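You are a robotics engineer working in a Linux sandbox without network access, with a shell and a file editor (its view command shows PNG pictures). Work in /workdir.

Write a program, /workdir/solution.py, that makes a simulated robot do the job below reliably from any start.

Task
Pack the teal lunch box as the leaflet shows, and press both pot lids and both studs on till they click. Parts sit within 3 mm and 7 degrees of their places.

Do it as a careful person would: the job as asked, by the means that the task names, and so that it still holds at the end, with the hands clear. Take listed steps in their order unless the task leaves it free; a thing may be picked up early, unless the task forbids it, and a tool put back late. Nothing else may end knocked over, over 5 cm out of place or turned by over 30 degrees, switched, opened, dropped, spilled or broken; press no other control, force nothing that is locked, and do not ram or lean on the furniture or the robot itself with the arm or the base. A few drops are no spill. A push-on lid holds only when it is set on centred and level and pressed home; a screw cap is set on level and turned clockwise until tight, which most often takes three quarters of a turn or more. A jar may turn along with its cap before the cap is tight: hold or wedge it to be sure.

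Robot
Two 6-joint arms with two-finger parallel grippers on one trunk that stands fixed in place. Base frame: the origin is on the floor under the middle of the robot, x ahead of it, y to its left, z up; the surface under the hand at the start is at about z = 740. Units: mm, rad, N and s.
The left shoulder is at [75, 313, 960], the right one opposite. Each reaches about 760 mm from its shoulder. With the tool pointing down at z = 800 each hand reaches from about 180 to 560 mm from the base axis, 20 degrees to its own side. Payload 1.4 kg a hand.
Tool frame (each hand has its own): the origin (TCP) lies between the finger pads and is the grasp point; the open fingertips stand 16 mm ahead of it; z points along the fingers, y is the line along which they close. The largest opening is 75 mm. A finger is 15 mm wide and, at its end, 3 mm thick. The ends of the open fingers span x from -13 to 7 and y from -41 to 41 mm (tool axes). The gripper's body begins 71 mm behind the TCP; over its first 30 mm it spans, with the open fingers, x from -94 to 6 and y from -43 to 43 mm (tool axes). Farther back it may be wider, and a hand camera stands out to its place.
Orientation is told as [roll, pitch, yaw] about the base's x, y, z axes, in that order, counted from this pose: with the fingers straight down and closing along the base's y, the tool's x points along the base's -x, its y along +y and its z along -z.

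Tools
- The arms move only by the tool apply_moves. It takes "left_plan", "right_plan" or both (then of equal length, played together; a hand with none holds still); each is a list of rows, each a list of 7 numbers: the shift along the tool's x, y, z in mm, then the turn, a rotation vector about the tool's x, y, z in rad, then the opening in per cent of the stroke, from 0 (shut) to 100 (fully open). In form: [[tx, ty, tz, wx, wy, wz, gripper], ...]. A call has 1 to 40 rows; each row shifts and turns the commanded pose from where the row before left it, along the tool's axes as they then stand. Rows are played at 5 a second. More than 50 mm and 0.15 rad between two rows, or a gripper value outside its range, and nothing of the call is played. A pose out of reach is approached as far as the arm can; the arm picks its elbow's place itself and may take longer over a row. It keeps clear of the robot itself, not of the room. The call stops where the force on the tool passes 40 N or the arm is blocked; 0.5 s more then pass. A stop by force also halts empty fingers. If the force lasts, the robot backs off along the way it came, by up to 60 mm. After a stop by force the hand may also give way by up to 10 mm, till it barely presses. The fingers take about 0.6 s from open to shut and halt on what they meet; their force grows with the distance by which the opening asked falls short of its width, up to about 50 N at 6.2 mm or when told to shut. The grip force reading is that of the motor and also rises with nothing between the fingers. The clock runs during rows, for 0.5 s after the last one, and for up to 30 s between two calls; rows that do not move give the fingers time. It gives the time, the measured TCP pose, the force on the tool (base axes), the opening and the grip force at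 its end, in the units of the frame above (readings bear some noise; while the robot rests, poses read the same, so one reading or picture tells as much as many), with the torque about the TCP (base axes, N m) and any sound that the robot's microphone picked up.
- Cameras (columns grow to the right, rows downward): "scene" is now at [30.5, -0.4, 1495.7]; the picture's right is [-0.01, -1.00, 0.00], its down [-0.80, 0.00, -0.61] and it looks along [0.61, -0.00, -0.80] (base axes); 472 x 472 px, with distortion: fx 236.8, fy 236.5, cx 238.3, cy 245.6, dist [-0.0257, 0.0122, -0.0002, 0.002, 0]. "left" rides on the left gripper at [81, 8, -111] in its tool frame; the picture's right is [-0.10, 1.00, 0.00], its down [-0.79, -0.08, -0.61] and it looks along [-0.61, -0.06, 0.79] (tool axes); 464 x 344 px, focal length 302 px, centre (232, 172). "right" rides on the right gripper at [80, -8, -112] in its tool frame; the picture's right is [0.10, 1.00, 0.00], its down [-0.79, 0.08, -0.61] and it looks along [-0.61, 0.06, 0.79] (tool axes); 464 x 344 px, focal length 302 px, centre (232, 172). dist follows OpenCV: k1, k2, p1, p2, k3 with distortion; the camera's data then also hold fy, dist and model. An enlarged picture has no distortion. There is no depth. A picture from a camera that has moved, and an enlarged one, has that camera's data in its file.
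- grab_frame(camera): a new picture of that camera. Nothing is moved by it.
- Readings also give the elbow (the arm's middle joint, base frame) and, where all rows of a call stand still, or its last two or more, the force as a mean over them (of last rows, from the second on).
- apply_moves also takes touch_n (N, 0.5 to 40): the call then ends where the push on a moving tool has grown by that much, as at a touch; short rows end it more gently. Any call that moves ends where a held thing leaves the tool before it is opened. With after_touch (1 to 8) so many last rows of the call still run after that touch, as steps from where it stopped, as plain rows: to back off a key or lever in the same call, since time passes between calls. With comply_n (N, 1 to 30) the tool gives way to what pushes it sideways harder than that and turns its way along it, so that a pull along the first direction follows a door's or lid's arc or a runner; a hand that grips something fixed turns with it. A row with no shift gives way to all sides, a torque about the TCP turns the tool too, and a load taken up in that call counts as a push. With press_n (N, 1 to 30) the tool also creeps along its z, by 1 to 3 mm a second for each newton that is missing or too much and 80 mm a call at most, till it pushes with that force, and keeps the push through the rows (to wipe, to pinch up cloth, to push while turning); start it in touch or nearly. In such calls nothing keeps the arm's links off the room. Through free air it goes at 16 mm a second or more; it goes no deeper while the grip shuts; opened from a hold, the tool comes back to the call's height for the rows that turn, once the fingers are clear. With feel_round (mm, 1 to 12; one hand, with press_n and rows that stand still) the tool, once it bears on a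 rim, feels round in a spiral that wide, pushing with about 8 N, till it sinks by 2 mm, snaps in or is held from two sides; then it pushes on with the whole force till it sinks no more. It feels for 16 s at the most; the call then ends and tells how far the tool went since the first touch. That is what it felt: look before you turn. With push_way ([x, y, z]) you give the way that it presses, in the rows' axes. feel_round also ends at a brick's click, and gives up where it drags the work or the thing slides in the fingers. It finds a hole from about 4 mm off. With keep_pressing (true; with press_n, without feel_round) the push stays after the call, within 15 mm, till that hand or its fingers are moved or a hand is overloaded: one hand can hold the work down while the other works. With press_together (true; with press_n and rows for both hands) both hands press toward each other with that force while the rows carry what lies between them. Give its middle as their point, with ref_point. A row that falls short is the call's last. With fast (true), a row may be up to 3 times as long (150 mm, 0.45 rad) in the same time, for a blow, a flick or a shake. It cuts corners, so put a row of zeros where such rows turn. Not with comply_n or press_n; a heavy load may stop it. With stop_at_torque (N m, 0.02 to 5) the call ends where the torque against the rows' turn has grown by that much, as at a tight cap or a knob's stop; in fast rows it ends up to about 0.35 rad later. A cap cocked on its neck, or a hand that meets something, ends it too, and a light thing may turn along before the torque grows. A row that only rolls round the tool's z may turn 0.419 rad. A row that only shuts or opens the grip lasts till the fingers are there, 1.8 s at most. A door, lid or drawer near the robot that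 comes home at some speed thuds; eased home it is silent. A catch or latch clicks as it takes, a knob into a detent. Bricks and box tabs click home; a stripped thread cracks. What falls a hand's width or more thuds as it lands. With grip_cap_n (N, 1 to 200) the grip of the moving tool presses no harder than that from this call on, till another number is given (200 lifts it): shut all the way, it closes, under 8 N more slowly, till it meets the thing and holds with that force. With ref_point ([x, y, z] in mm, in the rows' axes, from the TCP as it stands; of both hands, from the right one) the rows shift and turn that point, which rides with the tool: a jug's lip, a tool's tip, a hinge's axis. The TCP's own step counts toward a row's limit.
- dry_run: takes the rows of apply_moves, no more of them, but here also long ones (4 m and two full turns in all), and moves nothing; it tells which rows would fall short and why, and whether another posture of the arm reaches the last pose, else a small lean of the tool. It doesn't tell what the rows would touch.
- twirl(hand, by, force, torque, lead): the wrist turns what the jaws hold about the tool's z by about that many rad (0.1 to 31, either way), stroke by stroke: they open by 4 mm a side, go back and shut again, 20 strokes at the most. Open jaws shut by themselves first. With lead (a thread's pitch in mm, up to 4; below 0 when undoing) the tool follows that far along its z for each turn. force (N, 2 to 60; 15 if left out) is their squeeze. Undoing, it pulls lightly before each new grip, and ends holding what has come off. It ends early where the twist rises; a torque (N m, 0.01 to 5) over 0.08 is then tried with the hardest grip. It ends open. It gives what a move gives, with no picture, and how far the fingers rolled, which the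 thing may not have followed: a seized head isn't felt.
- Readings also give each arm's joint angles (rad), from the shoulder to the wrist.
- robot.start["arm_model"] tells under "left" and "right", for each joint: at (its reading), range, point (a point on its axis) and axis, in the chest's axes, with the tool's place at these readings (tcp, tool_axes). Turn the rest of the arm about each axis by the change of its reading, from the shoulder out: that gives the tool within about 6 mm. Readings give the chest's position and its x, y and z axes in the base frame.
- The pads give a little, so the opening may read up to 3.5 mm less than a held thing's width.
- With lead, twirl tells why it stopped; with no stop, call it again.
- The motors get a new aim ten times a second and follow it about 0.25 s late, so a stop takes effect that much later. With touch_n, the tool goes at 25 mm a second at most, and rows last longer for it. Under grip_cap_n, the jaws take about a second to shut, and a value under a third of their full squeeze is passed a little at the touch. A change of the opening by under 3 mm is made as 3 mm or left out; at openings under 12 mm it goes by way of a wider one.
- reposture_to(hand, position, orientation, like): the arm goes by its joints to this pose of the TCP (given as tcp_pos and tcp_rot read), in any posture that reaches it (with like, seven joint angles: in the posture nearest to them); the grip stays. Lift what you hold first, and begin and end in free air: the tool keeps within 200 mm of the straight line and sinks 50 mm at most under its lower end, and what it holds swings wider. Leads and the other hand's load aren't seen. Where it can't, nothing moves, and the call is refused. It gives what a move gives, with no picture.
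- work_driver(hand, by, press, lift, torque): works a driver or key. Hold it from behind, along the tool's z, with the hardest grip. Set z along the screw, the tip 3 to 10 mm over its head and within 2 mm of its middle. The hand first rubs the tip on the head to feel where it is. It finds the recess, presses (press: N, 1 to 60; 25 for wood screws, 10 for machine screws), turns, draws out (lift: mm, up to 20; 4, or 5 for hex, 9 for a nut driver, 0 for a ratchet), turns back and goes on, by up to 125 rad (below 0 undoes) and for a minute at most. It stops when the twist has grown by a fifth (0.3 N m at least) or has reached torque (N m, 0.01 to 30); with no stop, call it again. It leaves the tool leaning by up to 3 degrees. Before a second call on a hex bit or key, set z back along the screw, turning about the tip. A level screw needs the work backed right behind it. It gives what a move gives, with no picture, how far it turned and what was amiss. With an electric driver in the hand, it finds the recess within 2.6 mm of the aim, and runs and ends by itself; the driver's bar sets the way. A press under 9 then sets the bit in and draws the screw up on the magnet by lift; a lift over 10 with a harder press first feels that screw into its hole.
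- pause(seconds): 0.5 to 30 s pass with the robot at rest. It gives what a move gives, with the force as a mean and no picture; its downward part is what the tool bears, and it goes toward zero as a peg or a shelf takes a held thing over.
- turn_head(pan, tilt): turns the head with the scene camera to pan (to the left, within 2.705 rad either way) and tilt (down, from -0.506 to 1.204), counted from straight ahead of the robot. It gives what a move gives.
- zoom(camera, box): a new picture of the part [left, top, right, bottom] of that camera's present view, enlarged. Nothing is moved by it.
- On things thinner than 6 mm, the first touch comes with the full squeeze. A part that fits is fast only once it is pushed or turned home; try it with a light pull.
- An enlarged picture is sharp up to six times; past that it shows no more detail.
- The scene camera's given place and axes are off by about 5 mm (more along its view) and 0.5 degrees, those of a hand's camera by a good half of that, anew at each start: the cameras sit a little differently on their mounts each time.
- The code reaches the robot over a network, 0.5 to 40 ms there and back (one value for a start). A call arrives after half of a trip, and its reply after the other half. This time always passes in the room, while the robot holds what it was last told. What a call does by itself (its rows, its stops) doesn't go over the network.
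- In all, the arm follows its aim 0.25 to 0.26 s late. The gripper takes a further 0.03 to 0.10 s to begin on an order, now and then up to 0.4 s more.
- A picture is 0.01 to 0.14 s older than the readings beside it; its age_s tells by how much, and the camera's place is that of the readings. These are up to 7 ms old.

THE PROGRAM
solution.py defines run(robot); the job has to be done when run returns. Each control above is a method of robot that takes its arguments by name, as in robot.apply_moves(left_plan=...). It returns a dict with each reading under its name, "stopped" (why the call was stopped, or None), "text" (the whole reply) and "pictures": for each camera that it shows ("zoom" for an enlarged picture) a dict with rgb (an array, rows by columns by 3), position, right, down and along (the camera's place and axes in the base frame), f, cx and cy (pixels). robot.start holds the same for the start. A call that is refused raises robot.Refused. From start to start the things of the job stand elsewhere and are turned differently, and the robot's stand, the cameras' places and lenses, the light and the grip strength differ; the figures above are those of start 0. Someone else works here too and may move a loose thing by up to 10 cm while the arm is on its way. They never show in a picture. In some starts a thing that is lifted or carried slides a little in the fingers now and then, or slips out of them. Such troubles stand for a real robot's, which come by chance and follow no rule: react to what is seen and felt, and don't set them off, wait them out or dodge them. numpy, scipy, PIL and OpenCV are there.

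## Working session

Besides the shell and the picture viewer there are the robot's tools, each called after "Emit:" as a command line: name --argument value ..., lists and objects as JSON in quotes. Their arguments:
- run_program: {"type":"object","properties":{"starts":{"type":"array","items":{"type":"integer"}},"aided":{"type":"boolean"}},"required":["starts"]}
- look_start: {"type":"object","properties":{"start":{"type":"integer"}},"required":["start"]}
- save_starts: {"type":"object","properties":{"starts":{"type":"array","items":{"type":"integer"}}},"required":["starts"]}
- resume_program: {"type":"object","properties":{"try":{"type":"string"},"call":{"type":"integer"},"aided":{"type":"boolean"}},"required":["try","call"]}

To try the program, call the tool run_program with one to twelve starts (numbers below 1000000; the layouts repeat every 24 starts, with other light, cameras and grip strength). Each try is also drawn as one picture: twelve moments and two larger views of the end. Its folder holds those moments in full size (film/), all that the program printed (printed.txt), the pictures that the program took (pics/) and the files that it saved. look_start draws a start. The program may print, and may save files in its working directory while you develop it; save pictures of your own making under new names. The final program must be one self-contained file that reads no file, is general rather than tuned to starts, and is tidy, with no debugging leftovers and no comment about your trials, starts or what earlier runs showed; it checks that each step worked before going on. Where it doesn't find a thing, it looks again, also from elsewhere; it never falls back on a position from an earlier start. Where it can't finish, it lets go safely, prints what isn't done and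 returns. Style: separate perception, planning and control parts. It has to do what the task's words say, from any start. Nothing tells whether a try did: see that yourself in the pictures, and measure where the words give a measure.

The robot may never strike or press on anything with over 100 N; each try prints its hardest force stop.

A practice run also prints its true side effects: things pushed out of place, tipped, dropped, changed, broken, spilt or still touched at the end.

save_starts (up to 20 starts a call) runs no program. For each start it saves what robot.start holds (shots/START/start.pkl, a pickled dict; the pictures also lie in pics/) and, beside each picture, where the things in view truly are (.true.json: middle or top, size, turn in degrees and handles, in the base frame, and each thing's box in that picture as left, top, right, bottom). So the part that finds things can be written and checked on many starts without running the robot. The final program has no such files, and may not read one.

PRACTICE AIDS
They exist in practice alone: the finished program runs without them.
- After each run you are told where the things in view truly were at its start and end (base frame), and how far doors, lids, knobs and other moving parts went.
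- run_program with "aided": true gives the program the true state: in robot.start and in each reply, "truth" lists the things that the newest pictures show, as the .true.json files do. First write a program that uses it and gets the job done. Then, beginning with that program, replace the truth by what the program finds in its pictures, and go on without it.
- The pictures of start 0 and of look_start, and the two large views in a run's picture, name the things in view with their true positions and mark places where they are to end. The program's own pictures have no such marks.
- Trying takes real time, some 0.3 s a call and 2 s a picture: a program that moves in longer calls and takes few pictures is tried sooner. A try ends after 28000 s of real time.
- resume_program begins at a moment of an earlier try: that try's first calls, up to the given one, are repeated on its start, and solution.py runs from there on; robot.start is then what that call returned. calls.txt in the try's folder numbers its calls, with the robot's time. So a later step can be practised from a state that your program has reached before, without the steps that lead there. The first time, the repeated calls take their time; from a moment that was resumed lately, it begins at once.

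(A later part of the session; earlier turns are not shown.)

```bash
cd /workdir; cat src/d_vision.py
```

```text
# ----------------------------------------------------------------------------------------------
# Perception: fitting a thing's outline to a picture
# ----------------------------------------------------------------------------------------------

TABLE_TINT = np.array([180.0, 140.0, 100.0])  # pictures are balanced so that the table has this colour
COLOURS = {  # hue (degrees), saturation and value, each as lowest, highest and the width of the fade beyond
    "teal": ((162, 197, 12), (0.25, 1, 0.12), (0.06, 9, 0.04)),
    "blue": ((201, 224, 6), (0.3, 1, 0.12), (0.25, 9, 0.1)),
    "lime": ((61, 105, 7), (0.45, 1, 0.2), (0.25, 9, 0.1)),
    "green": ((58, 125, 8), (0.42, 1, 0.2), (0.05, 0.75, 0.15)),
    "pale": ((52, 100, 6), (0.13, 0.42, 0.06), (0.7, 9, 0.1)),
    "red": ((-16, 16, 6), (0.4, 1, 0.2), (0.22, 9, 0.1)),
    "yellow": ((37, 54, 3), (0.52, 1, 0.16), (0.4, 9, 0.12)),
    "brown": ((22, 34, 3), (0.72, 1, 0.14), (0.25, 0.9, 0.1)),
    "bread": ((34.5, 48, 2.5), (0.22, 0.68, 0.08), (0.4, 9, 0.1)),
    "ham": ((-15, 20, 4), (0.3, 0.8, 0.1), (0.3, 1.1, 0.1)),
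    "wood": ((26, 42, 4), (0.45, 0.9, 0.1), (0.35, 1.1, 0.1)),
    "white": ((-30, 330, 1), (0, 0.22, 0.07), (0.62, 9, 0.15)),
}


def window(x, low, high, fade):
    return np.clip((x - low) / fade + 1, 0, 1) * np.clip((high - x) / fade + 1, 0, 1)


def likeness(rgb, colours):
    """How well (0 to 1) balanced colours fit any of the named ones."""
    hue, saturation, value = cv2.split(cv2.cvtColor(np.float32(rgb) / 255, cv2.COLOR_RGB2HSV))
    channels = (hue + 30) % 360 - 30, saturation, value
    return np.max([np.prod([window(x, *limits) for x, limits in zip(channels, COLOURS[colour])], axis=0)
                   for colour in colours], axis=0)


@dataclass(eq=False)
class View:
    """A picture without distortion, and where its camera is believed to be."""
    rgb: np.ndarray
    focal: float
    centre: np.ndarray
    pose: np.ndarray
    screens: list = field(default_factory=list)  # (pose, Solid, None) of what of the robot is in the way

    @property
    def eye(self):
        return self.pose[:3, 3]

    def project(self, points):
        local = (points - self.eye) @ self.pose[:3, :3]
        return local[..., :2] / np.maximum(local[..., 2:], 1.0) * self.focal + self.centre, local[..., 2]

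    def rays(self, pixels):
        """The steps along the pixels' lines of sight for one unit of depth."""
        flat = (np.asarray(pixels, float) - self.centre) / self.focal
        return flat @ self.pose[:3, :2].T + self.pose[:3, 2]

    def at_level(self, pixels, level):
        rays = self.rays(pixels)
        return self.eye + rays * (level - self.eye[2]) / np.minimum(rays[..., 2:], -1e-3)

    def covers(self, pixels, border=4):
        return ((pixels > border) & (pixels < np.array(self.rgb.shape[1::-1]) - border)).all(axis=-1)

    def sample(self, pixels):
        return cv2.remap(self.rgb, np.float32(pixels - 0.5), None, cv2.INTER_LINEAR, borderMode=cv2.BORDER_REPLICATE)


def placed_solids(kind, T):
    return [(T, solid, colour) for solid, colour in kind.solids]


def meets(view, solids, points, margin=0.0):
    """For each solid, which lines of sight it cuts before they reach the points."""
    cuts = np.zeros((len(solids), len(points)), bool)
    rays = unit(points - view.eye)
    for k, (T, solid, _) in enumerate(solids):
        offset = apply(T, solid.centre) - view.eye
        near = offset @ offset - (rays @ offset) ** 2 < (solid.radius + margin + 1) ** 2
        if near.any():
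            back = inverse(T)
            cuts[k, near] = solid.hides(apply(back, view.eye), apply(back, points[near]), margin)
    return cuts


def contour(view, corners, spacing):
    """Points along the outline of a convex piece as the camera sees it, and their outward normals in the picture."""
    pixels, depth = view.project(corners)
    hull = cv2.convexHull(np.float32(pixels), returnPoints=False).ravel()
    if depth.min() < 20 or len(hull) < 3:
        return np.zeros((0, 3)), np.zeros((0, 2))
    following = np.roll(hull, -1)
    sides = pixels[following] - pixels[hull]
    lengths = np.linalg.norm(sides, axis=1)
    ends = np.cumsum(lengths)
    run = np.arange(spacing / 2, ends[-1], spacing)
    side = np.searchsorted(ends, run)
    a, b, share = hull[side], following[side], 1 - (ends[side] - run) / lengths[side]
    share = (share * depth[a] / (share * depth[a] + (1 - share) * depth[b]))[:, None]
    return corners[a] * (1 - share) + corners[b] * share, unit(sides[side, ::-1] * (1, -1))


class Edges:
    """The edge points that a thing in a given pose should show, and what the picture has across each of them."""

    def __init__(self, view, kind, T, others, outer_only=False):
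        self.view = view
        scale = view.focal / max(view.project(T[:3, 3])[1], 50.0)
        spacing = np.clip(kind.radius * scale / 12, 2.5, 7.0)
        outlines = [(*contour(view, apply(T, corners), spacing), colour, style)
                    for corners, colour, style in kind.outlines if style == "outer" or not outer_only]
        points, normals = (np.vstack([outline[k] for outline in outlines]) for k in (0, 1))
        colours, styles = (np.repeat([outline[k] for outline in outlines], [len(o[0]) for o in outlines])
                           for k in (2, 3))
        pixels, depth = view.project(points)
        beside = view.rays(pixels + 0.8 * normals * (styles == "outer")[:, None])
        own, keep = placed_solids(kind, T), view.covers(pixels)
        in_front, behind = view.eye + beside * (depth[:, None] - 1.5), view.eye + beside * (depth[:, None] + 300)
        for solids, margin in ((own, -0.2), (others, 0.3), (view.screens, 1.5)):
            keep[keep] = ~meets(view, [s for s in solids if s[2] != "clear"], in_front[keep], margin).any(axis=0)
        self.blends = np.zeros(len(points), bool)  # where another thing of the same colour lies behind the edge
        for colour in set(colours[keep]):
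            chosen = keep & (colours == colour) & (styles == "outer")
            self.blends[chosen] = meets(view, [s for s in others if s[2] == colour], behind[chosen], 1.0).any(axis=0)
            keep[chosen] = ~meets(view, [s for s in own if s[2] == colour], behind[chosen]).any(axis=0)
        self.pixels, self.normals, self.colours, self.styles, self.blends = (
            a[keep] for a in (pixels, normals, colours, styles, self.blends))
        self.scale = scale
        across = self.normals @ view.pose[:3, :2].T
        lean = np.sum(self.normals * (self.pixels - view.centre), axis=1, keepdims=True) / view.focal
        gradient = (across - lean * view.pose[:3, 2]) * view.focal / depth[keep, None]
        self.jacobian = np.c_[gradient, np.cross(points[keep] - T[:3, 3], gradient)]  # pixels per nudge of T

    def __len__(self):
        return len(self.pixels)

    def measure(self, reach):
        """Offsets across each edge point (pixels), and how much each of them looks like that edge (0 to 1)."""
        steps = np.arange(-int(2 * reach) - 7, int(2 * reach) + 8) / 2
        lines = self.pixels[:, None] + steps[:, None] * self.normals[:, None]
        along = self.normals[:, None, ::-1] * (1, -1)
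        profile = sum(self.view.sample(lines + k * along) for k in (-1.2, 0, 1.2)) / 3
        slope = 2 * gaussian_filter1d(profile, 1.4, axis=1, order=1)
        inner, outer = (sum(np.roll(profile, way * k, axis=1) for k in (3, 4, 5, 6)) / 4 for way in (1, -1))
        strength, match = np.linalg.norm(slope, axis=2), np.zeros(profile.shape[:2])
        for colour, style in set(zip(self.colours, self.styles)):
            rows = (self.colours == colour) & (self.styles == style)
            if colour == "black":
                match[rows] = window(inner[rows].max(2) / (outer[rows].max(2) + 1), 0, 0.62, 0.15) * window(
                    np.ptp(inner[rows], axis=2), 0, 45, 15) * window(outer[rows].max(2), 70, 999, 25)
                continue
            inside, outside = likeness(inner[rows], [colour]), likeness(outer[rows], [colour])
            if style == "outer":
                match[rows] = inside * (1 - np.where(self.blends[rows, None], 0.3, 0.8) * outside)
            else:
                match[rows] = outside if style == "hole" else inside * outside
                strength[rows] = np.maximum(slope[rows, :, 1] * (-1 if style == "bright" else 1), 0)
        before, after = np.roll(strength, 1, axis=1), np.roll(strength, -1, axis=1)
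        peak = (strength >= before) & (strength > after)
        offsets = steps + 0.25 * (before - after) / np.minimum(before - 2 * strength + after, -1e-6) * peak
        score = peak * match * window(strength, 5, 999, 3.5) * (0.6 + 0.4 * np.minimum(strength / 25, 1))
        return offsets[:, 7:-7], score[:, 7:-7]


@dataclass(eq=False)
class Fit:
    """A pose fitted to a picture. The picture's cost of a nudge x of it is x.information.x - 2 pull.x."""
    pose: np.ndarray
    quality: float = 0.0  # the share of its edge points that the picture bears out
    count: int = 0
    information: np.ndarray = None
    pull: np.ndarray = None


def fit_outline(view, kind, expected, spread, others, start=None):
    """The likeliest pose of a thing, given the picture and a prior of that mean and covariance."""
    T, stiffness = expected if start is None else start, np.linalg.inv(spread)
    reach = None
    for _ in range(6):
        edges = Edges(view, kind, T, others, outer_only=reach is None or reach > 6)
        if len(edges) < 10:
            return Fit(T, count=len(edges))
        J, rows = edges.jacobian, np.arange(len(edges))
        finest = max(1.5, 0.7 * edges.scale)
        reach = reach or np.clip(2.5 * np.sqrt(np.sum(J @ spread * J, axis=1).mean()), 2 * finest, 24)
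        offsets, score = edges.measure(reach + 1)
        step, drift = np.zeros(6), difference(T, expected)
        for width in np.maximum(reach * np.array([0.7, 0.55, 0.4, 0.3]), 0.6 * finest):
            misses = offsets - (J @ step)[:, None]
            best = (score * np.exp(-0.5 * (misses / width) ** 2)).argmax(axis=1)
            offset, miss, found = offsets[rows, best], misses[rows, best], score[rows, best]
            weight = found / (1 + (2 * miss / width) ** 2) / (0.7 * width) ** 2
            information = J.T @ (J * weight[:, None])
            step = np.linalg.solve(information + stiffness, J.T @ (weight * offset) - stiffness @ drift)
        T, miss = nudged(T, step), offset - J @ step
        if reach <= finest:
            break
        reach = max(reach / 2, finest)
    borne_out = window(found, 0.35, 1, 0.25) * window(np.abs(miss), 0, 0.45 * finest, 0.45 * finest)
    share = np.where(edges.blends | np.isin(edges.styles, ("bright", "dark")), 0.4, 1.0)
    return Fit(T, borne_out @ share / (share.sum() + 3), len(edges), information, J.T @ (weight * miss))


def silhouette(view, kind, T, shape, origin=(0, 0), scale=1.0, colours=None):
    """A mask of the thing in a part of the picture; with colours, only of the pieces that show one of them."""
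    mask = np.zeros(shape, np.uint8)
    for corners, colour, style in kind.outlines:
        pixels, depth = view.project(apply(T, corners))
        if style == "outer" and depth.min() > 20:
            hull = cv2.convexHull(np.int32(((pixels - origin) * scale - 0.5) * 8))
            cv2.fillConvexPoly(mask, hull, int(colours is None or colour in colours), shift=3)
    return mask


def likely_poses(view, kind, evidence, ground):
    """Resting poses whose silhouettes match the blobs of a map of the thing's colours, the best first."""
    found = []
    blobs = cv2.morphologyEx(np.uint8(evidence > 0.5), cv2.MORPH_OPEN, np.ones((3, 3), np.uint8))
    count, _, stats, middles = cv2.connectedComponentsWithStats(blobs)
    for (left, top, width, height, area), middle in zip(stats[1:], middles[1:]):
        spot = view.at_level(middle, TABLE + 20)
        density = view.focal / view.project(spot)[1]
        if area > 0.25 * np.prod(sorted(kind.size)[:2]) * density ** 2:
            found += match_blob(view, kind, evidence, ground, middle, (left, top, width, height))
    return [T for _, T in sorted(found, key=lambda item: -item[0])]


def match_blob(view, kind, evidence, ground, middle, bounds):
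    """The best matches of each way of resting with one blob, as (score, pose)."""
    found, density = [], view.focal / view.project(view.at_level(middle, TABLE + 20))[1]
    scale = min(1.0, 22 / (np.sqrt(np.prod(sorted(kind.size)[1:])) * density / 2))
    half = int(1.25 * kind.radius * density * scale) + 4
    slack = np.array(bounds[2:]) * scale / 2 + 0.3 * half
    size = np.int32(2 * (slack + half)) + 1
    origin = np.array(bounds[:2]) + np.array(bounds[2:]) / 2 - size / 2 / scale
    M = np.c_[np.eye(2) * scale, -origin * scale + (scale - 1) / 2]
    patch = cv2.warpAffine(cv2.blur(evidence, (int(1 / scale + 0.5),) * 2), M, tuple(size))
    for rest in kind.rests:
        height = kind.standing(rest, 0)[2, 3]
        spot = view.at_level(middle, ground(view.at_level(middle, TABLE + height)) + height)
        span = 360 / kind.sides if abs(rest[2, 2]) > 0.5 else 180 if kind.two_way else 360
        matches = []
        for yaw in np.arange(0, span, 10 if span > 20 else 20):
            T = pose(p=spot) @ spin(EZ, yaw) @ rest
            inside = silhouette(view, kind, T, (2 * half,) * 2, middle - half / scale, scale, kind.colours)
            around = cv2.dilate(inside, np.ones((7, 7), np.uint8)) - inside
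            template = np.float32(inside / max(inside.sum(), 1) - 0.8 * around / max(around.sum(), 1))
            _, score, _, corner = cv2.minMaxLoc(cv2.matchTemplate(patch, template, cv2.TM_CCORR))
            pixel = origin + (np.array(corner) + half) / scale
            level = ground(view.at_level(pixel, spot[2])) + height
            matches.append((score, yaw, pose(T[:3, :3], view.at_level(pixel, level))))
        matches.sort(key=lambda match: -match[0])
        apart = [m for m in matches if 25 < abs(m[1] - matches[0][1]) < span - 25]
        found += [(score, T) for score, _, T in matches[:1] + apart[:1] if score > 0.15]
    return found
```

```bash
cd /workdir; cat src/e_world.py
```

```text
# ----------------------------------------------------------------------------------------------
# Perception: where the things and the cameras are
# ----------------------------------------------------------------------------------------------

def spread_of(shifts, turns):
    """A covariance of nudges from deviations in mm and degrees, each one number or three."""
    return np.diag(np.r_[np.ones(3) * shifts, np.ones(3) * np.radians(turns)] ** 2)


def lever(arm):
    """How a nudge about one point moves a pose that lies at arm from it."""
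    A = np.eye(6)
    A[:3, 3:] = np.cross(arm, np.eye(3))
    return A


LYING_LEVEL = spread_of((5, 5, 0.3), (0.3, 0.3, 8))
LYING_ANYHOW = spread_of((5, 5, 3), 10)
SEATED = spread_of((2, 2, 0.4), (3, 3, 2))
JOGGED = spread_of((1, 1, 0.05), (0.05, 0.05, 0.7))  # what may happen to a thing between two looks
BELIEVED = 0.5  # the least quality of a fit that is taken for the thing


class Mount:
    """What is known of the errors in a camera's given place: their mean and their covariance."""

    def __init__(self, spread):
        self.state, self.spread, self.given = np.zeros(len(spread)), spread, np.eye(4)

    def camera(self, state):
        return nudged(self.given, state)

    def jacobian(self, state):
        here = self.camera(state)
        return np.array([difference(self.camera(state + 1e-5 * e), here) / 1e-5 for e in np.eye(len(state))]).T


@dataclass(eq=False)
class Thing:
    kind: Kind
    pose: np.ndarray = None  # None while its place is not known
    spread: np.ndarray = None
    packed: np.ndarray = None  # its pose in the box, once it is there
    held: bool = False

    def __str__(self):
        return self.kind.name


@dataclass(eq=False)
class Sighting:
    thing: Thing
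    fit: Fit
    camera: np.ndarray  # the camera's pose that the fit took for granted


def reconcile(mount, sightings):
    """The mount's state and spread, and the pose and spread of each sighted thing, that agree best."""
    state, stiffness = mount.state, np.linalg.inv(mount.spread)
    priors = [s.thing.spread + JOGGED for s in sightings]
    for last in (False, False, True):
        camera, J = mount.camera(state), mount.jacobian(state)
        normal, slope, terms = stiffness.copy(), stiffness @ (state - mount.state), []
        for s, prior in zip(sightings, priors):
            seen = camera @ inverse(s.camera) @ s.fit.pose
            ray = seen[:3, 3] - camera[:3, 3]
            slack = prior + spread_of(0.15, 0.15) + np.outer(*[np.r_[0.003 * ray, 0, 0, 0]] * 2)
            gain = np.linalg.inv(np.eye(6) + s.fit.information @ slack)
            B, W = lever(ray) @ J, gain @ s.fit.information
            force = W @ difference(seen, s.thing.pose) + gain @ s.fit.pull
            normal, slope = normal + B.T @ W @ B, slope + B.T @ force
            terms.append((B, W, force, slack))
        spread = np.linalg.inv(normal)
        step = -spread @ slope
        state, places = state + step, []
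        for k, (B, W, force, slack) in enumerate(terms):
            prior, force = priors[k], force + W @ B @ step
            carried = prior @ W @ B
            places.append((nudged(sightings[k].thing.pose, prior @ force),
                           prior - prior @ W @ prior + carried @ spread @ carried.T))
            if force @ slack @ force > 30 and not last:  # too far off to be an error of measurement: it has moved
                priors[k] = prior + LYING_LEVEL
    return state, spread, places


class World:
    """All things of the job, and the means to find them in a picture and to follow them."""

    COUNTS = ((BOX, 1), (FOOD_BOARD, 1), (LID_BOARD, 1), (LEAFLET, 1), (CLEAR_LID, 1), (ICE_PACK, 1), (DIVIDER, 3),
              (RED_POT, 1), (YELLOW_POT, 1), (RED_LID, 1), (YELLOW_LID, 1), (FLAPJACK, 1), (CUCUMBER, 1),
              (SANDWICH, 2), (CHEESE, 1), (STUD, 2))

    def __init__(self):
        self.things = [Thing(kind) for kind, count in self.COUNTS for _ in range(count)]
        self.box, self.boards, self.fixtures = self.things[0], self.things[1:3], self.things[:4]

    def all(self, kind):
        return [thing for thing in self.things if thing.kind is kind]

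    def known(self, but=None):
        return [thing for thing in self.things if thing.pose is not None and thing is not but]

    def lost(self):
        return [thing for thing in self.things if thing.pose is None]

    def solids(self, but=None):
        return [item for thing in self.known(but) for item in placed_solids(thing.kind, thing.pose)]

    def ground(self, point, margin=0.0):
        """The height of the table, the board or the box's floor at a point."""
        for thing, height in ((self.box, FLOOR), *((board, 10.0) for board in self.boards)):
            if thing.pose is not None:
                if (np.abs(apply(inverse(thing.pose), point)[:2]) < np.array(thing.kind.size[:2]) / 2 + margin).all():
                    return TABLE + height
        return TABLE

    def follow(self, view, mount, things):
        """Refine the things' places and the camera's from a picture. Gives those that are not where they were."""
        sightings, missed, state, spread = [], [], mount.state, mount.spread
        for thing in things:
            view.pose = mount.camera(state)
            A = lever(thing.pose[:3, 3] - view.eye) @ mount.jacobian(state)
            fit = self.fit_near(view, thing, thing.spread + 4 * JOGGED + A @ spread @ A.T)
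            if fit.quality > BELIEVED:
                sightings.append(Sighting(thing, fit, view.pose))
                state, spread, places = reconcile(mount, sightings)
            elif fit.count > 30:
                missed.append(thing)
        if sightings:
            mount.state, mount.spread = state, spread
            for sighting, place in zip(sightings, places):
                sighting.thing.pose, sighting.thing.spread = place
            self.carry_packed([sighting.thing for sighting in sightings])
        view.pose = mount.camera(state)
        return [sighting.thing for sighting in sightings], missed

    def fit_near(self, view, thing, spread):
        """Fit from where the thing is expected and, if that is in doubt, from other likely poses."""
        others, chance = self.solids(but=thing), np.random.default_rng(0)
        best = fit_outline(view, thing.kind, thing.pose, spread, others)
        for _ in range(int(np.clip(np.sqrt(np.trace(spread[:3, :3])) - 5, 0, 14))):
            if best.quality < 0.8 and best.count >= 10:
                start = nudged(thing.pose, chance.multivariate_normal(np.zeros(6), 0.6 * spread))
                fit = fit_outline(view, thing.kind, thing.pose, spread, others, start)
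                best = max(best, fit, key=lambda f: f.quality)
        return best

    def carry_packed(self, sighted=()):
        """Keep what is packed in its place in the box."""
        for thing in self.things:
            if thing.packed is not None:
                if thing in sighted:
                    thing.packed = inverse(self.box.pose) @ thing.pose
                thing.pose = self.box.pose @ thing.packed

    def search(self, view, things, doubt=np.zeros((6, 6))):
        """Look all over a picture for those of the things that are lost; the clearest are settled first."""
        for needed in (0.8, 0.65, BELIEVED):
            for thing in things:
                if thing.pose is None:
                    self.seek(view, thing, needed, doubt)
        self.carry_packed()

    def seek(self, view, thing, needed, doubt):
        kind, others = thing.kind, self.solids()
        evidence = likeness(cv2.GaussianBlur(view.rgb, (0, 0), 0.7), kind.colours)
        for other in self.known():
            if other not in self.boards or thing in self.fixtures:
                evidence *= 1 - silhouette(view, other.kind, other.pose, evidence.shape)
        ground = (lambda _: TABLE) if thing in self.fixtures else self.ground
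        guesses = [(board.pose @ seat, SEATED) for board in self.boards if board.pose is not None
                   for meant, seat in board.kind.seats if meant is kind]
        guesses += [(T, LYING_LEVEL) for T in likely_poses(view, kind, evidence, ground) if self.on_table(T)][:8]
        best = Fit(None, needed)
        for guess, spread in guesses:
            fit = fit_outline(view, kind, guess, spread + doubt, others)
            if kind.topples and 0.25 < fit.quality < 0.95:
                askew = fit_outline(view, kind, self.propped(kind, guess), LYING_ANYHOW + doubt, others)
                if askew.quality > fit.quality + 0.05:
                    fit, spread = askew, LYING_ANYHOW
            if fit.quality > best.quality and not self.overlaps(kind, fit.pose):
                best, thing.spread = fit, np.linalg.inv(np.linalg.inv(spread) + 0.1 * fit.information)
            if best.quality > 0.92 and thing not in self.fixtures:
                break
        thing.pose = best.pose

    def propped(self, kind, T):
        """T at the height at which a thing there may lean on a board's edge."""
        return kind.standing(T, (self.ground(T[:3, 3], -kind.size[1] / 2) + self.ground(T[:3, 3], kind.radius)) / 2)

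    def on_table(self, T):
        middle = 50.0 if self.box.pose is None else self.box.pose[1, 3]
        return 130 < T[0, 3] < 800 and abs(T[1, 3] - middle) < 640

    def overlaps(self, kind, T):
        """Whether a thing in that pose would be well inside another."""
        core = apply(T, np.vstack([0.55 * kind.corners, np.zeros(3)]))
        return any(solid.distance(apply(inverse(other.pose), core)).min() < -0.5
                   for other in self.known() if other not in self.fixtures for solid, _ in other.kind.solids)


def table_tint(rgb):
    """The colour of the table in a picture that shows much of it, or None."""
    pixels = np.float32(rgb[::4, ::4])
    hue, saturation, value = cv2.split(cv2.cvtColor(pixels / 255, cv2.COLOR_RGB2HSV))
    wooden = (hue > 15) & (hue < 46) & (saturation > 0.27) & (saturation < 0.68) & (value > 0.3)
    return np.median(pixels[wooden], axis=0) if wooden.mean() > 0.08 else None


def given_pose(picture):
    R = Rotation.from_matrix(np.array([picture["right"], picture["down"], picture["along"]]).T).as_matrix()
    return pose(R, picture["position"])


def stitch(tiles):
    """One picture from enlarged parts of a camera's view."""
    focal = tiles[0]["f"]
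    low = np.min([-np.array([t["cx"], t["cy"]]) / t["f"] for t in tiles], axis=0) * focal
    high = np.max([(t["rgb"].shape[1::-1] - np.array([t["cx"], t["cy"]])) / t["f"] for t in tiles], axis=0) * focal
    size = tuple(np.int32(high - low))
    total = np.zeros((size[1], size[0], 4), np.float32)
    for tile in tiles:
        scale, (rows, columns) = focal / tile["f"], tile["rgb"].shape[:2]
        weight = np.outer(*(np.minimum(np.arange(n), np.arange(n)[::-1]).clip(0.01, 30) for n in (rows, columns)))
        layer = np.float32(np.dstack([tile["rgb"], np.ones((rows, columns))]) * weight[..., None])
        M = np.c_[np.eye(2) * scale, (0.5 - np.array([tile["cx"], tile["cy"]])) * scale - low - 0.5]
        total += cv2.warpAffine(layer, M, size)
    return {**tiles[0], "rgb": total[..., :3] / (total[..., 3:] + 1e-9), "cx": -low[0], "cy": -low[1]}
```

```bash
cd /workdir; cat dev/common.py dev/dbg.py dev/sv1.py dev/base1.py dev/x9.py dev/kinfit3.py truth.py; cat dev/pfit.py
```

```text
import sys,glob,json,pickle,os
sys.path.insert(0,'/workdir')
def load_src(*names,g=None):
    g=g if g is not None else {}
    for n in ('_head',)+names:
        f=f'/workdir/src/{n}.py'
        exec(compile(open(f).read(),f,'exec'),g)
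    return g
import cv2, numpy as np
from scipy.optimize import least_squares
np.set_printoptions(precision=2,suppress=True,linewidth=220)
def old_pics(run):
    log=pickle.load(open(run+'/log.pkl','rb'))
    fs=sorted(f for f in glob.glob(run+'/pics/*.png') if not os.path.basename(f).startswith('000'))
    E=[e for e in log[1:] if e['pictures']]
    assert len(E)==len(fs),(len(E),len(fs))
    out=[]
    for e,f in zip(E,fs):
        d=dict(list(e['pictures'].values())[0]);d['rgb']=cv2.imread(f)[:,:,::-1].copy();d['camera']=e['kw']['camera'];d['state']=e['state'];d['file']=f;d['cmd']=e['cmd'];d['zoom']=e['call']=='zoom'
        out.append(d)
    return log,out
def new_pics(run):
    log=pickle.load(open(run+'/log.pkl','rb'))
    out=[]
    for e in log[1:]:
        if e['pictures']:
            d=dict(list(e['pictures'].values())[0]);d['camera']=e['kw']['camera'];d['state']=e['state'];d['cmd']=e['cmd'];d['zoom']=e['call']=='zoom';out.append(d)
    return log,out
from mont import mont
def show(ims,out='/workdir/tmp/a.png',cols=3,scale=1.0,labels=None):
    L=[]
    for k,i in enumerate(ims):
        i=np.ascontiguousarray(i[:,:,::-1])
        if labels is not None: cv2.putText(i,str(labels[k]),(4,16),0,0.55,(255,0,255),2)
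        L.append(i)
    mont(L,out,cols,scale)
from common import *
import time
def draw(view,items,G,scale=1,crop=None,labels=True):
    """items: list of (kind,T,others)"""
    im=cv2.resize(np.clip(view.rgb,0,255).astype(np.uint8),None,fx=scale,fy=scale,interpolation=cv2.INTER_CUBIC)
    for kind,T,others in items:
        e=G['Edges'](view,kind,T,others)
        if not len(e): continue
        o,s=e.measure(3);b=(s*np.exp(-.5*(o/1.2)**2)).argmax(1);r=np.arange(len(e));ok=(s[r,b]>.25)&(abs(o[r,b])<max(1.1,.5*e.scale))
        for p,k in zip(e.pixels,ok): cv2.circle(im,tuple(int(x*8) for x in p*scale-.5),8,(255,0,255) if k else (255,255,0),-1,cv2.LINE_AA,3)
    return im
def draw_world(view,W,G,scale=1): return draw(view,[(t.kind,t.pose,W.solids(but=t)) for t in W.known()],G,scale)
NAMES={'teal lunch box':'lunch box','ham sandwich':'sandwich','cheese block':'cheese','cucumber chunk':'cucumber','clear lunch box lid':'clear lid','press stud':'stud'}
def centre(t,G): 
    c=t.kind.corners;return G['apply'](t.pose,(c.min(0)+c.max(0))/2)
from dbg import *
G=load_src('a_geom','b_kin','c_parts','d_vision','e_world',g=globals())
def survey(s):
    log,P=new_pics(f'/workdir/runs/008_start{s}')
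    Z=[p for p in P if p['camera']=='scene' and p['zoom']][:-1];pic=stitch(Z);w=pic['rgb'].shape[1]
    tint=table_tint(pic['rgb'][:,w//4:3*w//4])
    view=View(np.float32(pic['rgb']*TABLE_TINT/tint),pic['f'],np.array([pic['cx'],pic['cy']]),given_pose(pic),[(np.eye(4),PLATFORM,None)])
    m=Mount(spread_of((.01,.01,8),(.6,.6,.001)));m.given=view.pose;W=World()
    W.search(view,W.things[:3],spread_of((0,0,8),.6))
    for t in W.known(): t.pose=t.kind.standing(pose(turn_onto(t.pose[:3,2],EZ)@t.pose[:3,:3],t.pose[:3,3]),TABLE);t.spread=LYING_LEVEL
    W.follow(view,m,W.known())
    W.search(view,W.things)
    for t in W.known(): t.spread=t.spread+spread_of((3,3,0),0)
    W.follow(view,m,W.known())
    return view,m,W
if __name__=='__main__':
  ims=[]
  for s in map(int,sys.argv[1:]):
    t0=time.time();view,m,W=survey(s);T=pickle.load(open(f'/workdir/runs/008_start{s}/things.pkl','rb'))
    print('==',s,round(time.time()-t0,1),'s cam',m.state*[1,1,1,57,57,57],'LOST',[str(t) for t in W.lost()])
    o=[]
    for t in W.known():
        f=fit_outline(view,t.kind,t.pose,t.spread+JOGGED,W.solids(but=t));c=centre(t,G)
        C=[u for u in T if NAMES.get(u['name'],u['name'])==t.kind.name];u=min(C,key=lambda u:np.linalg.norm(u['centre']-c)) if C else None
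        tilt=np.degrees(np.arccos(abs(t.pose[2,2])))
        o.append(f"{t} q{f.quality:.2f} "+(f"{(c-u['centre']).round().astype(int).tolist()} T{tilt:.0f}/{u['tilt']}" if u and np.linalg.norm(c-u['centre'])<40 else f"@{c.round().astype(int).tolist()} T{tilt:.0f} y{heading(t.pose):.0f}").replace(', ',','))
    print('; '.join(o));ims.append(draw_world(view,W,G))
  show(ims[:2],cols=1)
import numpy as np, pickle, time
from scipy.spatial.transform import Rotation as Rot
DOWN=np.diag([-1.,1.,-1.])
def pose(R=np.eye(3),p=(0,0,0)):
    T=np.eye(4);T[:3,:3]=R;T[:3,3]=p;return T
def inv(T):
    return pose(T[:3,:3].T,-T[:3,:3].T@T[:3,3])
def rv(v): return Rot.from_rotvec(v).as_matrix()
def read_pose(r,h):
    return pose(Rot.from_euler('xyz',r[h+'_tcp_rot']).as_matrix()@DOWN, r[h+'_tcp_pos'])
def tool(p,yaw=0,lean=0,side=0):
    d=np.radians
    return pose(rv([0,0,d(yaw)])@rv([0,-d(lean),0])@rv([d(side),0,0])@DOWN,p)
class R0:
    def __init__(s,robot):
        s.robot=robot;s.last=robot.start;s.n=0;s.log=[]
        s.cmd={h:read_pose(robot.start,h) for h in('left','right')};s.grip={'left':100,'right':100}
        s.keep('start',robot.start,{})
    def keep(s,name,r,kw):
        d={k:v for k,v in r.items() if k!='pictures'}
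        d['pictures']={k:{a:b for a,b in v.items() } for k,v in r.get('pictures',{}).items()}
        d['call']=name;d['n']=s.n;d['kw']=kw;d['cmd']=dict(s.cmd)
        if 'left_tcp_pos' in r: s.last=r
        d['state']={k:v for k,v in s.last.items() if k not in('pictures','text','truth','arm_model')}
        s.log.append(d)
    def call(s,name,**kw):
        r=getattr(s.robot,name)(**kw);s.n+=1;s.keep(name,r,kw);return r
    def rows(s,h,T,step=45,grip=None,n=None):
        A=s.cmd[h];w=Rot.from_matrix(A[:3,:3].T@T[:3,:3]).as_rotvec();d=T[:3,3]-A[:3,3]
        n=n or max(1,int(np.ceil(max(np.linalg.norm(d)/step,np.linalg.norm(w)/0.14))))
        if grip is not None: s.grip[h]=grip
        out=[];P=A
        for i in range(1,n+1):
            Q=pose(A[:3,:3]@rv(w*i/n),A[:3,3]+d*i/n);D=inv(P)@Q
            out.append([*map(float,D[:3,3]),*map(float,w/n),float(s.grip[h])]);P=Q
        s.cmd[h]=T
        return out
    def move(s,h,T,step=45,grip=None,still=0,**kw):
        rows=s.rows(h,T,step,grip)+[[0,0,0,0,0,0,s.grip[h]]]*still
        r=s.call('apply_moves',**{h+'_plan':rows},**kw)
        if r['stopped']: print('STOP',r['stopped']);s.cmd[h]=read_pose(r,h)
        return r
    def save(s): pickle.dump(s.log,open('log.pkl','wb'))
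def jmove(R,h,T,still=1,grip=None):
    K=Kinematics(h);q0=K.joints(R.cmd[h])[0];q1=K.joints(T)[0]
    Ps=[K.chain(q0+(q1-q0)*s)[0] for s in np.linspace(0,1,41)]
    n=int(np.ceil(max(max(gap(a,b)[0]/45,gap(a,b)[1]/8) for a,b in zip(Ps,Ps[1:]))*40))
    rows=[]
    for s in np.linspace(0,1,n+1)[1:]: rows+=R.rows(h,K.chain(q0+(q1-q0)*s)[0],step=49,n=1,grip=grip)
    r=R.call('apply_moves',**{h+'_plan':rows+[[0,0,0,0,0,0,R.grip[h]]]*still})
    if r['stopped'] or 'out of reach' in r['text']: print('STOP',h,r['stopped'],T[:3,3]);R.cmd[h]=read_pose(r,h)
def run(robot):
    R=R0(robot)
    try: go(robot,R)
    finally: R.save()
def go(robot,R):
    PARK={h:tool([190,s*520,1020],s*35) for h,s in(('left',1),('right',-1))}
    for h in HANDS: jmove(R,h,PARK[h])
    things=robot.start['truth']
    def view(h,p,yaw,lean,size,d=210):
        T=tool([0,0,0],yaw,lean);ray=unit(T[:3,:3]@[-.55,0,.83]);cam=np.array(p)-ray*d
        T[:3,3]=cam-T[:3,:3]@[81,0,-111]
        if T[2,3]<p[2]+55: T[2,3]=p[2]+55
        U=T.copy();U[2,3]=900
        if Kinematics(h).ease(T)<0: print('far',p);return
        if Kinematics(h).ease(U)>0: jmove(R,h,U,0)
        jmove(R,h,T)
        P=R.call('grab_frame',camera=h)['pictures'][h];c=np.array([P['right'],P['down'],P['along']])@(p-np.array(P['position']));u,v=c[:2]/c[2]*P['f']+[P['cx'],P['cy']]
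        w=(size/c[2]*P['f']+90)/2;u=np.clip(u,w,464-w);v=np.clip(v,w*.74,344-w*.74)
        R.call('zoom',camera=h,box=[int(u-w),int(v-w*.74),int(u+w),int(v+w*.74)])
        if Kinematics(h).ease(U)>0: jmove(R,h,U,0)
    at=lambda n:min([np.array(t['centre']) for t in things if t['name']==n],key=lambda p:p[0])
    for n,yaws in(('ham sandwich',(-20,25)),('cucumber chunk',(0,)),('flapjack',(30,)),('red pot',(0,)),('yellow pot',(10,)),('cheese block',(20,))):
        for y in yaws: view('left',at(n),y,22,60)
    # fine motion
    jmove(R,'left',tool([500,150,870],0,10))
    rng=np.random.default_rng(0)
    for d in [(0,0,-10),(1,0,0),(1,0,0),(1,0,0),(1,0,0),(-1,0,0),(-1,0,0),(-1,0,0),(-1,0,0),(-1,0,0),(0,0,0),(0,1,0),(0,1,0),(0,1,0),(0,-1,0),(0,-1,0),(0,-1,0),(0,0,6),(0,0,-6),(0,0,-2),(0,0,-2),(0,0,-2),(0,0,-15),(0,0,2),(0,0,2),(0,0,2),(0,0,15)]+[rng.normal(size=3)*s for s in (2,2,2,2,5,5,5,5,5,1,1,1,3,3,3,3,8,8,8)]:
        R.move('left',shift(*d)@R.cmd['left'])
    R.call('pause',seconds=3)
    jmove(R,'left',PARK['left'])
    for n,yaws,size in(('yellow pot lid',(40,),60),('red pot lid',(0,),60),('press stud',(0,),20),('clear lunch box lid',(0,50),160)):
        for y in yaws: view('right',at(n),y,25,size,200 if size<100 else 260)
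    jmove(R,'right',PARK['right'])
    # self collision probes
    jmove(R,'left',tool([330,250,900]))
    for y in(0,150,300,450):
      for z in(765,850,930):
        for yaw,lean,side in((0,0,0),(90,0,0),(-90,0,0),(0,-25,0),(90,0,25),(90,0,-25),(45,0,0),(-45,0,0)):
            rows=[];P=R.cmd['left']
            for x in (330,280,250,230,210,190,170,150):
                Q=tool([x,y,z],yaw,lean,side);D=inv(P)@Q;rows.append([*D[:3,3],*Rot.from_matrix(D[:3,:3]).as_rotvec(),100]);P=Q
            R.call('dry_run',left_plan=[[float(v) for v in r] for r in rows]);R.log[-1]['probe']=(y,z,yaw,lean,side)
    R.save()
from boxfit import *
load_src('a_geom','b_kin',g=globals())
Vs,par=pickle.load(open('/workdir/tmp/boxviews2.pkl','rb'))
def rp(r,h): return pose(Rotation.from_euler('xyz',r[h+'_tcp_rot']).as_matrix()@DOWN, r[h+'_tcp_pos'])
K=Kinematics('left')
outl,sol=model(par);sol=[Solid(s) for s in sol]
def torques(q):
    T,P,A=K.chain(q)
    ms=[((P[1]+P[2])/2,1.3,1),((P[2]+P[3])/2,1.0,2),((P[3]+P[4])/2,.45,3),(P[4]+T[:3,2]*10,.4,4),(apply(T,[-40,0,-95]),.6,5)]
    return np.array([sum(A[j]@np.cross(p-P[j],-EZ*m*9.81e-3) for p,m,l in ms if l>=j) for j in range(6)])
S=np.array([1,1,1,.01,.01,.01])
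for run in('005_start0','005_start4','005_start7'):
    V=[v for v in Vs if v.name[0]==run and v.name[2]=='left']
    Ts=[rp(v.p['state'],'left') for v in V];Q=[K.joints(T)[0] for T in Ts];tau=[torques(q) for q in Q]
    X0=inverse(Ts[0])@V[0].T0
    W=[]
    for v in V:
        r=resid(v,v.M,outl,v.O);J=np.array([(resid(v,nudged(v.M,e*1e-4),outl,v.O)-r)/1e-4 for e in np.eye(6)]).T
        w=1/(1+(r/.4)**2);C=np.linalg.inv((J*w[:,None]).T@J)*1.0**2+np.diag([.15]*3+[.0007]*3)**2
        W.append(np.linalg.cholesky(np.linalg.inv(C)).T)
    dq=[np.sign(Q[k]-Q[k-1]) if k else np.zeros(6) for k in range(len(Q))]
    for mode in(['off'],['off','grav'],['off','world'],['off','base'],['off','tool'],['off','gain'],['off','sg'],['off','back'],['off','base','grav'],['off','world','grav'],['off','world','grav','back']):
        def cam(x,k):
            p=dict(zip(mode,x[9:].reshape(-1,6)))
            q=Q[k]+p['off']*.01
            if 'grav' in p: q=q+p['grav']*tau[k]*[0,.002,.002,.01,.01,0]
            if 'sg' in p: q=q+p['sg']*np.tanh(tau[k]/.03)*.003
            if 'gain' in p: q=q+p['gain']*(Q[k]-Q[0])*.01
            if 'back' in p: q=q-p['back']*dq[k]*.003
            T=K.chain(q)[0]
            if 'world' in p: T=nudged(T,p['world']*S)
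            if 'base' in p: T=nudged(pose(p=K.base),p['base']*S*[3,3,3,1,1,1])@pose(p=-K.base)@T
            if 'tool' in p: T=T@nudged(np.eye(4),p['tool']*S)
            return T@X0@nudged(np.eye(4),x[:6]*S)
        def box(x): return nudged(V[0].B,np.array([x[6],x[7],0,0,0,x[8]*.01]))
        def f(x):
            return np.r_[np.concatenate([W[k]@difference(inverse(cam(x,k))@box(x),v.M) for k,v in enumerate(V)]),x[:3]/2,x[3:6]/.5,x[6:8]/.5,x[8]/.6,x[9:]/5]
        s=least_squares(f,np.zeros(9+6*len(mode)));x=s.x
        E=np.array([difference(box(x)@inverse(v.M)@inverse(X0),cam(x,k)@inverse(X0))*[1,1,1,57.3,57.3,57.3] for k,v in enumerate(V)])
        print(run[-1],'+'.join(mode).ljust(20),round(s.cost),np.sqrt((E**2).mean(0)),'he',x[:6].round(1),x[9:].round(1))
import json,sys,glob,pickle
def things(s):
    T=[]
    for c in ('scene','left','right'):
        for t in json.load(open(f'shots/{s}/pics/000_{c}.true.json'))['things']:
            if not any(u['name']==t['name'] and u['centre']==t['centre'] for u in T): T.append(t)
    return T
if __name__=='__main__':
  for s in sys.argv[1:]:
    st=pickle.load(open(f'shots/{s}/start.pkl','rb'))
    sc=st['pictures']['scene']
    print('==',s, 'L',st['left_tcp_pos'],'R',st['right_tcp_pos'],'cam',sc['position'],sc['f'],st['head pan, tilt'], st['chest position'])
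    print('  ', '; '.join(f"{t['name'].replace('lunch box ','').replace('ham ','').replace(' block','').replace(' chunk','').replace('press ','')} {[int(x) for x in t['centre']]} y{t['yaw']:.0f}"+(f" T{t['tilt']}" if t['tilt'] else '') for t in things(s)))
from dbg import *
G=load_src('a_geom','b_kin','c_parts','d_vision','e_world',g=globals())
import copy
def mkview(p,tint=None):
    tint=table_tint(p['rgb']) if tint is None else tint
    return View(np.float32(p['rgb']*TABLE_TINT/tint),p['f'],np.array([p['cx'],p['cy']]),given_pose(p))
def sdist(view,corners,q):
    px,_=view.project(corners);h=cv2.convexHull(np.float32(px),returnPoints=False).ravel();a=px[h];d=np.roll(a,-1,0)-a;k=np.linalg.norm(d,axis=1)>1e-3
    n=unit(d[k,::-1]*(1,-1));return ((q[:,None]-a[k])*n).sum(-1).max(1)
def pfit(build,par,free,obs,reaches=(6,4,3,2,2),sd=3.):
    """obs: list of dict(view,T,spread,others)"""
    par=dict(par);par0=dict(par)
    for o in obs: o.setdefault('T0',o['T'].copy())
    for reach in reaches:
        kind=build(**par);alts=[build(**{**par,k:par[k]+.05}) for k in free]
        H=np.eye(len(free))/sd**2;g=np.array([par[k]-par0[k] for k in free])/sd**2;R=[];back=[]
        for o in obs:
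            v=o['view'];Q=[]
            for i,ol in enumerate(kind.outlines):
                k1=copy.copy(kind);k1.outlines=[ol]
                e=Edges(v,k1,o['T'],o.get('others',[]))
                if len(e)==0: continue
                z=max(1,e.scale*.6);off,s=e.measure(reach*z+1);b=(s*np.exp(-.5*(off/(reach*z*.6))**2)).argmax(1);r=np.arange(len(e));ok=s[r,b]>.25
                if ok.any(): Q.append((i,(e.pixels+off[r,b,None]*e.normals)[ok]))
            if not Q: continue
            f=lambda K,T:np.concatenate([sdist(v,apply(T,K.outlines[i][0]),q) for i,q in Q])/z
            r=f(kind,o['T']);w=np.sqrt(1/(1+(r/(reach/4))**2))/.5
            Jp=np.array([(f(kind,nudged(o['T'],e*1e-4))-r)/1e-4 for e in np.eye(6)]).T*w[:,None];J=np.array([(f(a,o['T'])-r)/.05 for a in alts]).T*w[:,None];rw=r*w
            P=np.linalg.inv(o['spread']);A=np.linalg.inv(Jp.T@Jp+P);gp=Jp.T@rw+P@difference(o['T'],o['T0']);C=J.T@Jp
            H+=J.T@J-C@A@C.T;g+=J.T@rw-C@A@gp;R.append(abs(r));back.append((o,A,gp,C))
        d=-np.linalg.solve(H,g)
        for k,x in zip(free,d): par[k]+=x
        for o,A,gp,C in back: o['T']=nudged(o['T'],-A@(gp+C.T@d))
    sds=np.sqrt(np.diag(np.linalg.inv(H)))
    print('med',np.median(np.concatenate(R)).round(2),{k:f'{par[k]:.2f}±{s:.2f}' for k,s in zip(free,sds)})
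    return par
def mosaic(s):
    log,P=new_pics(f'/workdir/runs/008_start{s}')
    Z=[p for p in P if p['camera']=='scene' and p['zoom']];pic=stitch(Z);w=pic['rgb'].shape[1]
    v=mkview(pic,table_tint(pic['rgb'][:,w//4:3*w//4]));v.screens=[(np.eye(4),PLATFORM,None)]
    T=pickle.load(open(f'/workdir/runs/008_start{s}/things.pkl','rb'))
    m=Mount(spread_of(7,.6));m.given=v.pose;W=World()
    for u in T:
        t=next((t for t in W.lost() if t.kind.name==NAMES.get(u['name'],u['name'])),None)
        if t is None or u['tilt']>4: continue
        c=t.kind.corners;t.pose=shift(*u['centre'])@spin(EZ,u['yaw'])@shift(*-(c.min(0)+c.max(0))/2);t.spread=spread_of(.3,.4)
    use=[t for t in W.known() if t.kind in(BOX,RED_POT,YELLOW_POT,RED_LID,YELLOW_LID,CHEESE,STUD,ICE_PACK,FLAPJACK)]
    W.follow(v,m,use);return v,W,T
```

```bash
cd /workdir; python3 truth.py 0; ls runs/008_start0 runs/008_start0/* | head -60; cat runs/010_start0/calls.txt | head -20
```

```text
== 0 L [231.1, 497.0, 988.4] R [270.5, -43.9, 986.0] cam [ 3.0500e+01 -4.0000e-01  1.4957e+03] 236.8 [-0.005, 0.92] [0.1, 0.1, 959.9]
   teal lunch box [513, 111, 765] y-93; ice pack [618, 487, 775] y-90; divider [546, 315, 775] y-90 T3; divider [581, 315, 775] y-90 T3; divider [616, 315, 775] y-90 T3; sandwich [531, 603, 769] y77 T12; sandwich [368, 158, 763] y-69; cheese [685, 529, 762] y81; flapjack [458, 307, 771] y-90; cucumber [341, 349, 762] y36; red pot [542, 475, 771] y-90; yellow pot [542, 393, 771] y-90; clear lid [566, -203, 778] y-90; red pot lid [452, -88, 756] y-90; yellow pot lid [323, 53, 746] y-1; stud [373, -265, 750] y-69
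runs/008_start0/calls.txt
runs/008_start0/film.png
runs/008_start0/log.pkl
runs/008_start0/printed.txt
runs/008_start0/solution.py
runs/008_start0/things.pkl

runs/008_start0:
calls.txt
film
film.png
log.pkl
pics
printed.txt
solution.py
things.pkl

runs/008_start0/film:
00_0s.png
01_3s.png
02_3s.png
03_8s.png
04_8s.png
05_15s.png
06_15s.png
07_22s.png
08_22s.png
09_28s.png
10_28s.png
11_29s.png

runs/008_start0/pics:
000_left.json
000_left.png
000_right.json
000_right.png
000_scene.json
000_scene.png
002_scene.json
002_scene.png
003_zoom.json
003_zoom.png
004_zoom.json
004_zoom.png
005_zoom.json
005_zoom.png
006_zoom.json
006_zoom.png
007_zoom.json
007_zoom.png
008_zoom.json
008_zoom.png
009_zoom.json
009_zoom.png
010_zoom.json
010_zoom.png
011_zoom.json
011_zoom.png
015_left.json
015_left.png
1 1.7 s apply_moves
2 5.3 s apply_moves
3 7.8 s apply_moves
4 8.9 s apply_moves
5 8.9 s grab_frame
6 8.9 s zoom
7 9.8 s apply_moves
8 11.6 s apply_moves
9 12.7 s apply_moves
10 12.7 s grab_frame
11 12.7 s zoom
12 13.7 s apply_moves
13 15.4 s apply_moves
14 16.5 s apply_moves
15 16.5 s grab_frame
16 16.5 s zoom
17 17.5 s apply_moves
18 18.8 s apply_moves
19 19.9 s apply_moves
20 19.9 s grab_frame
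```

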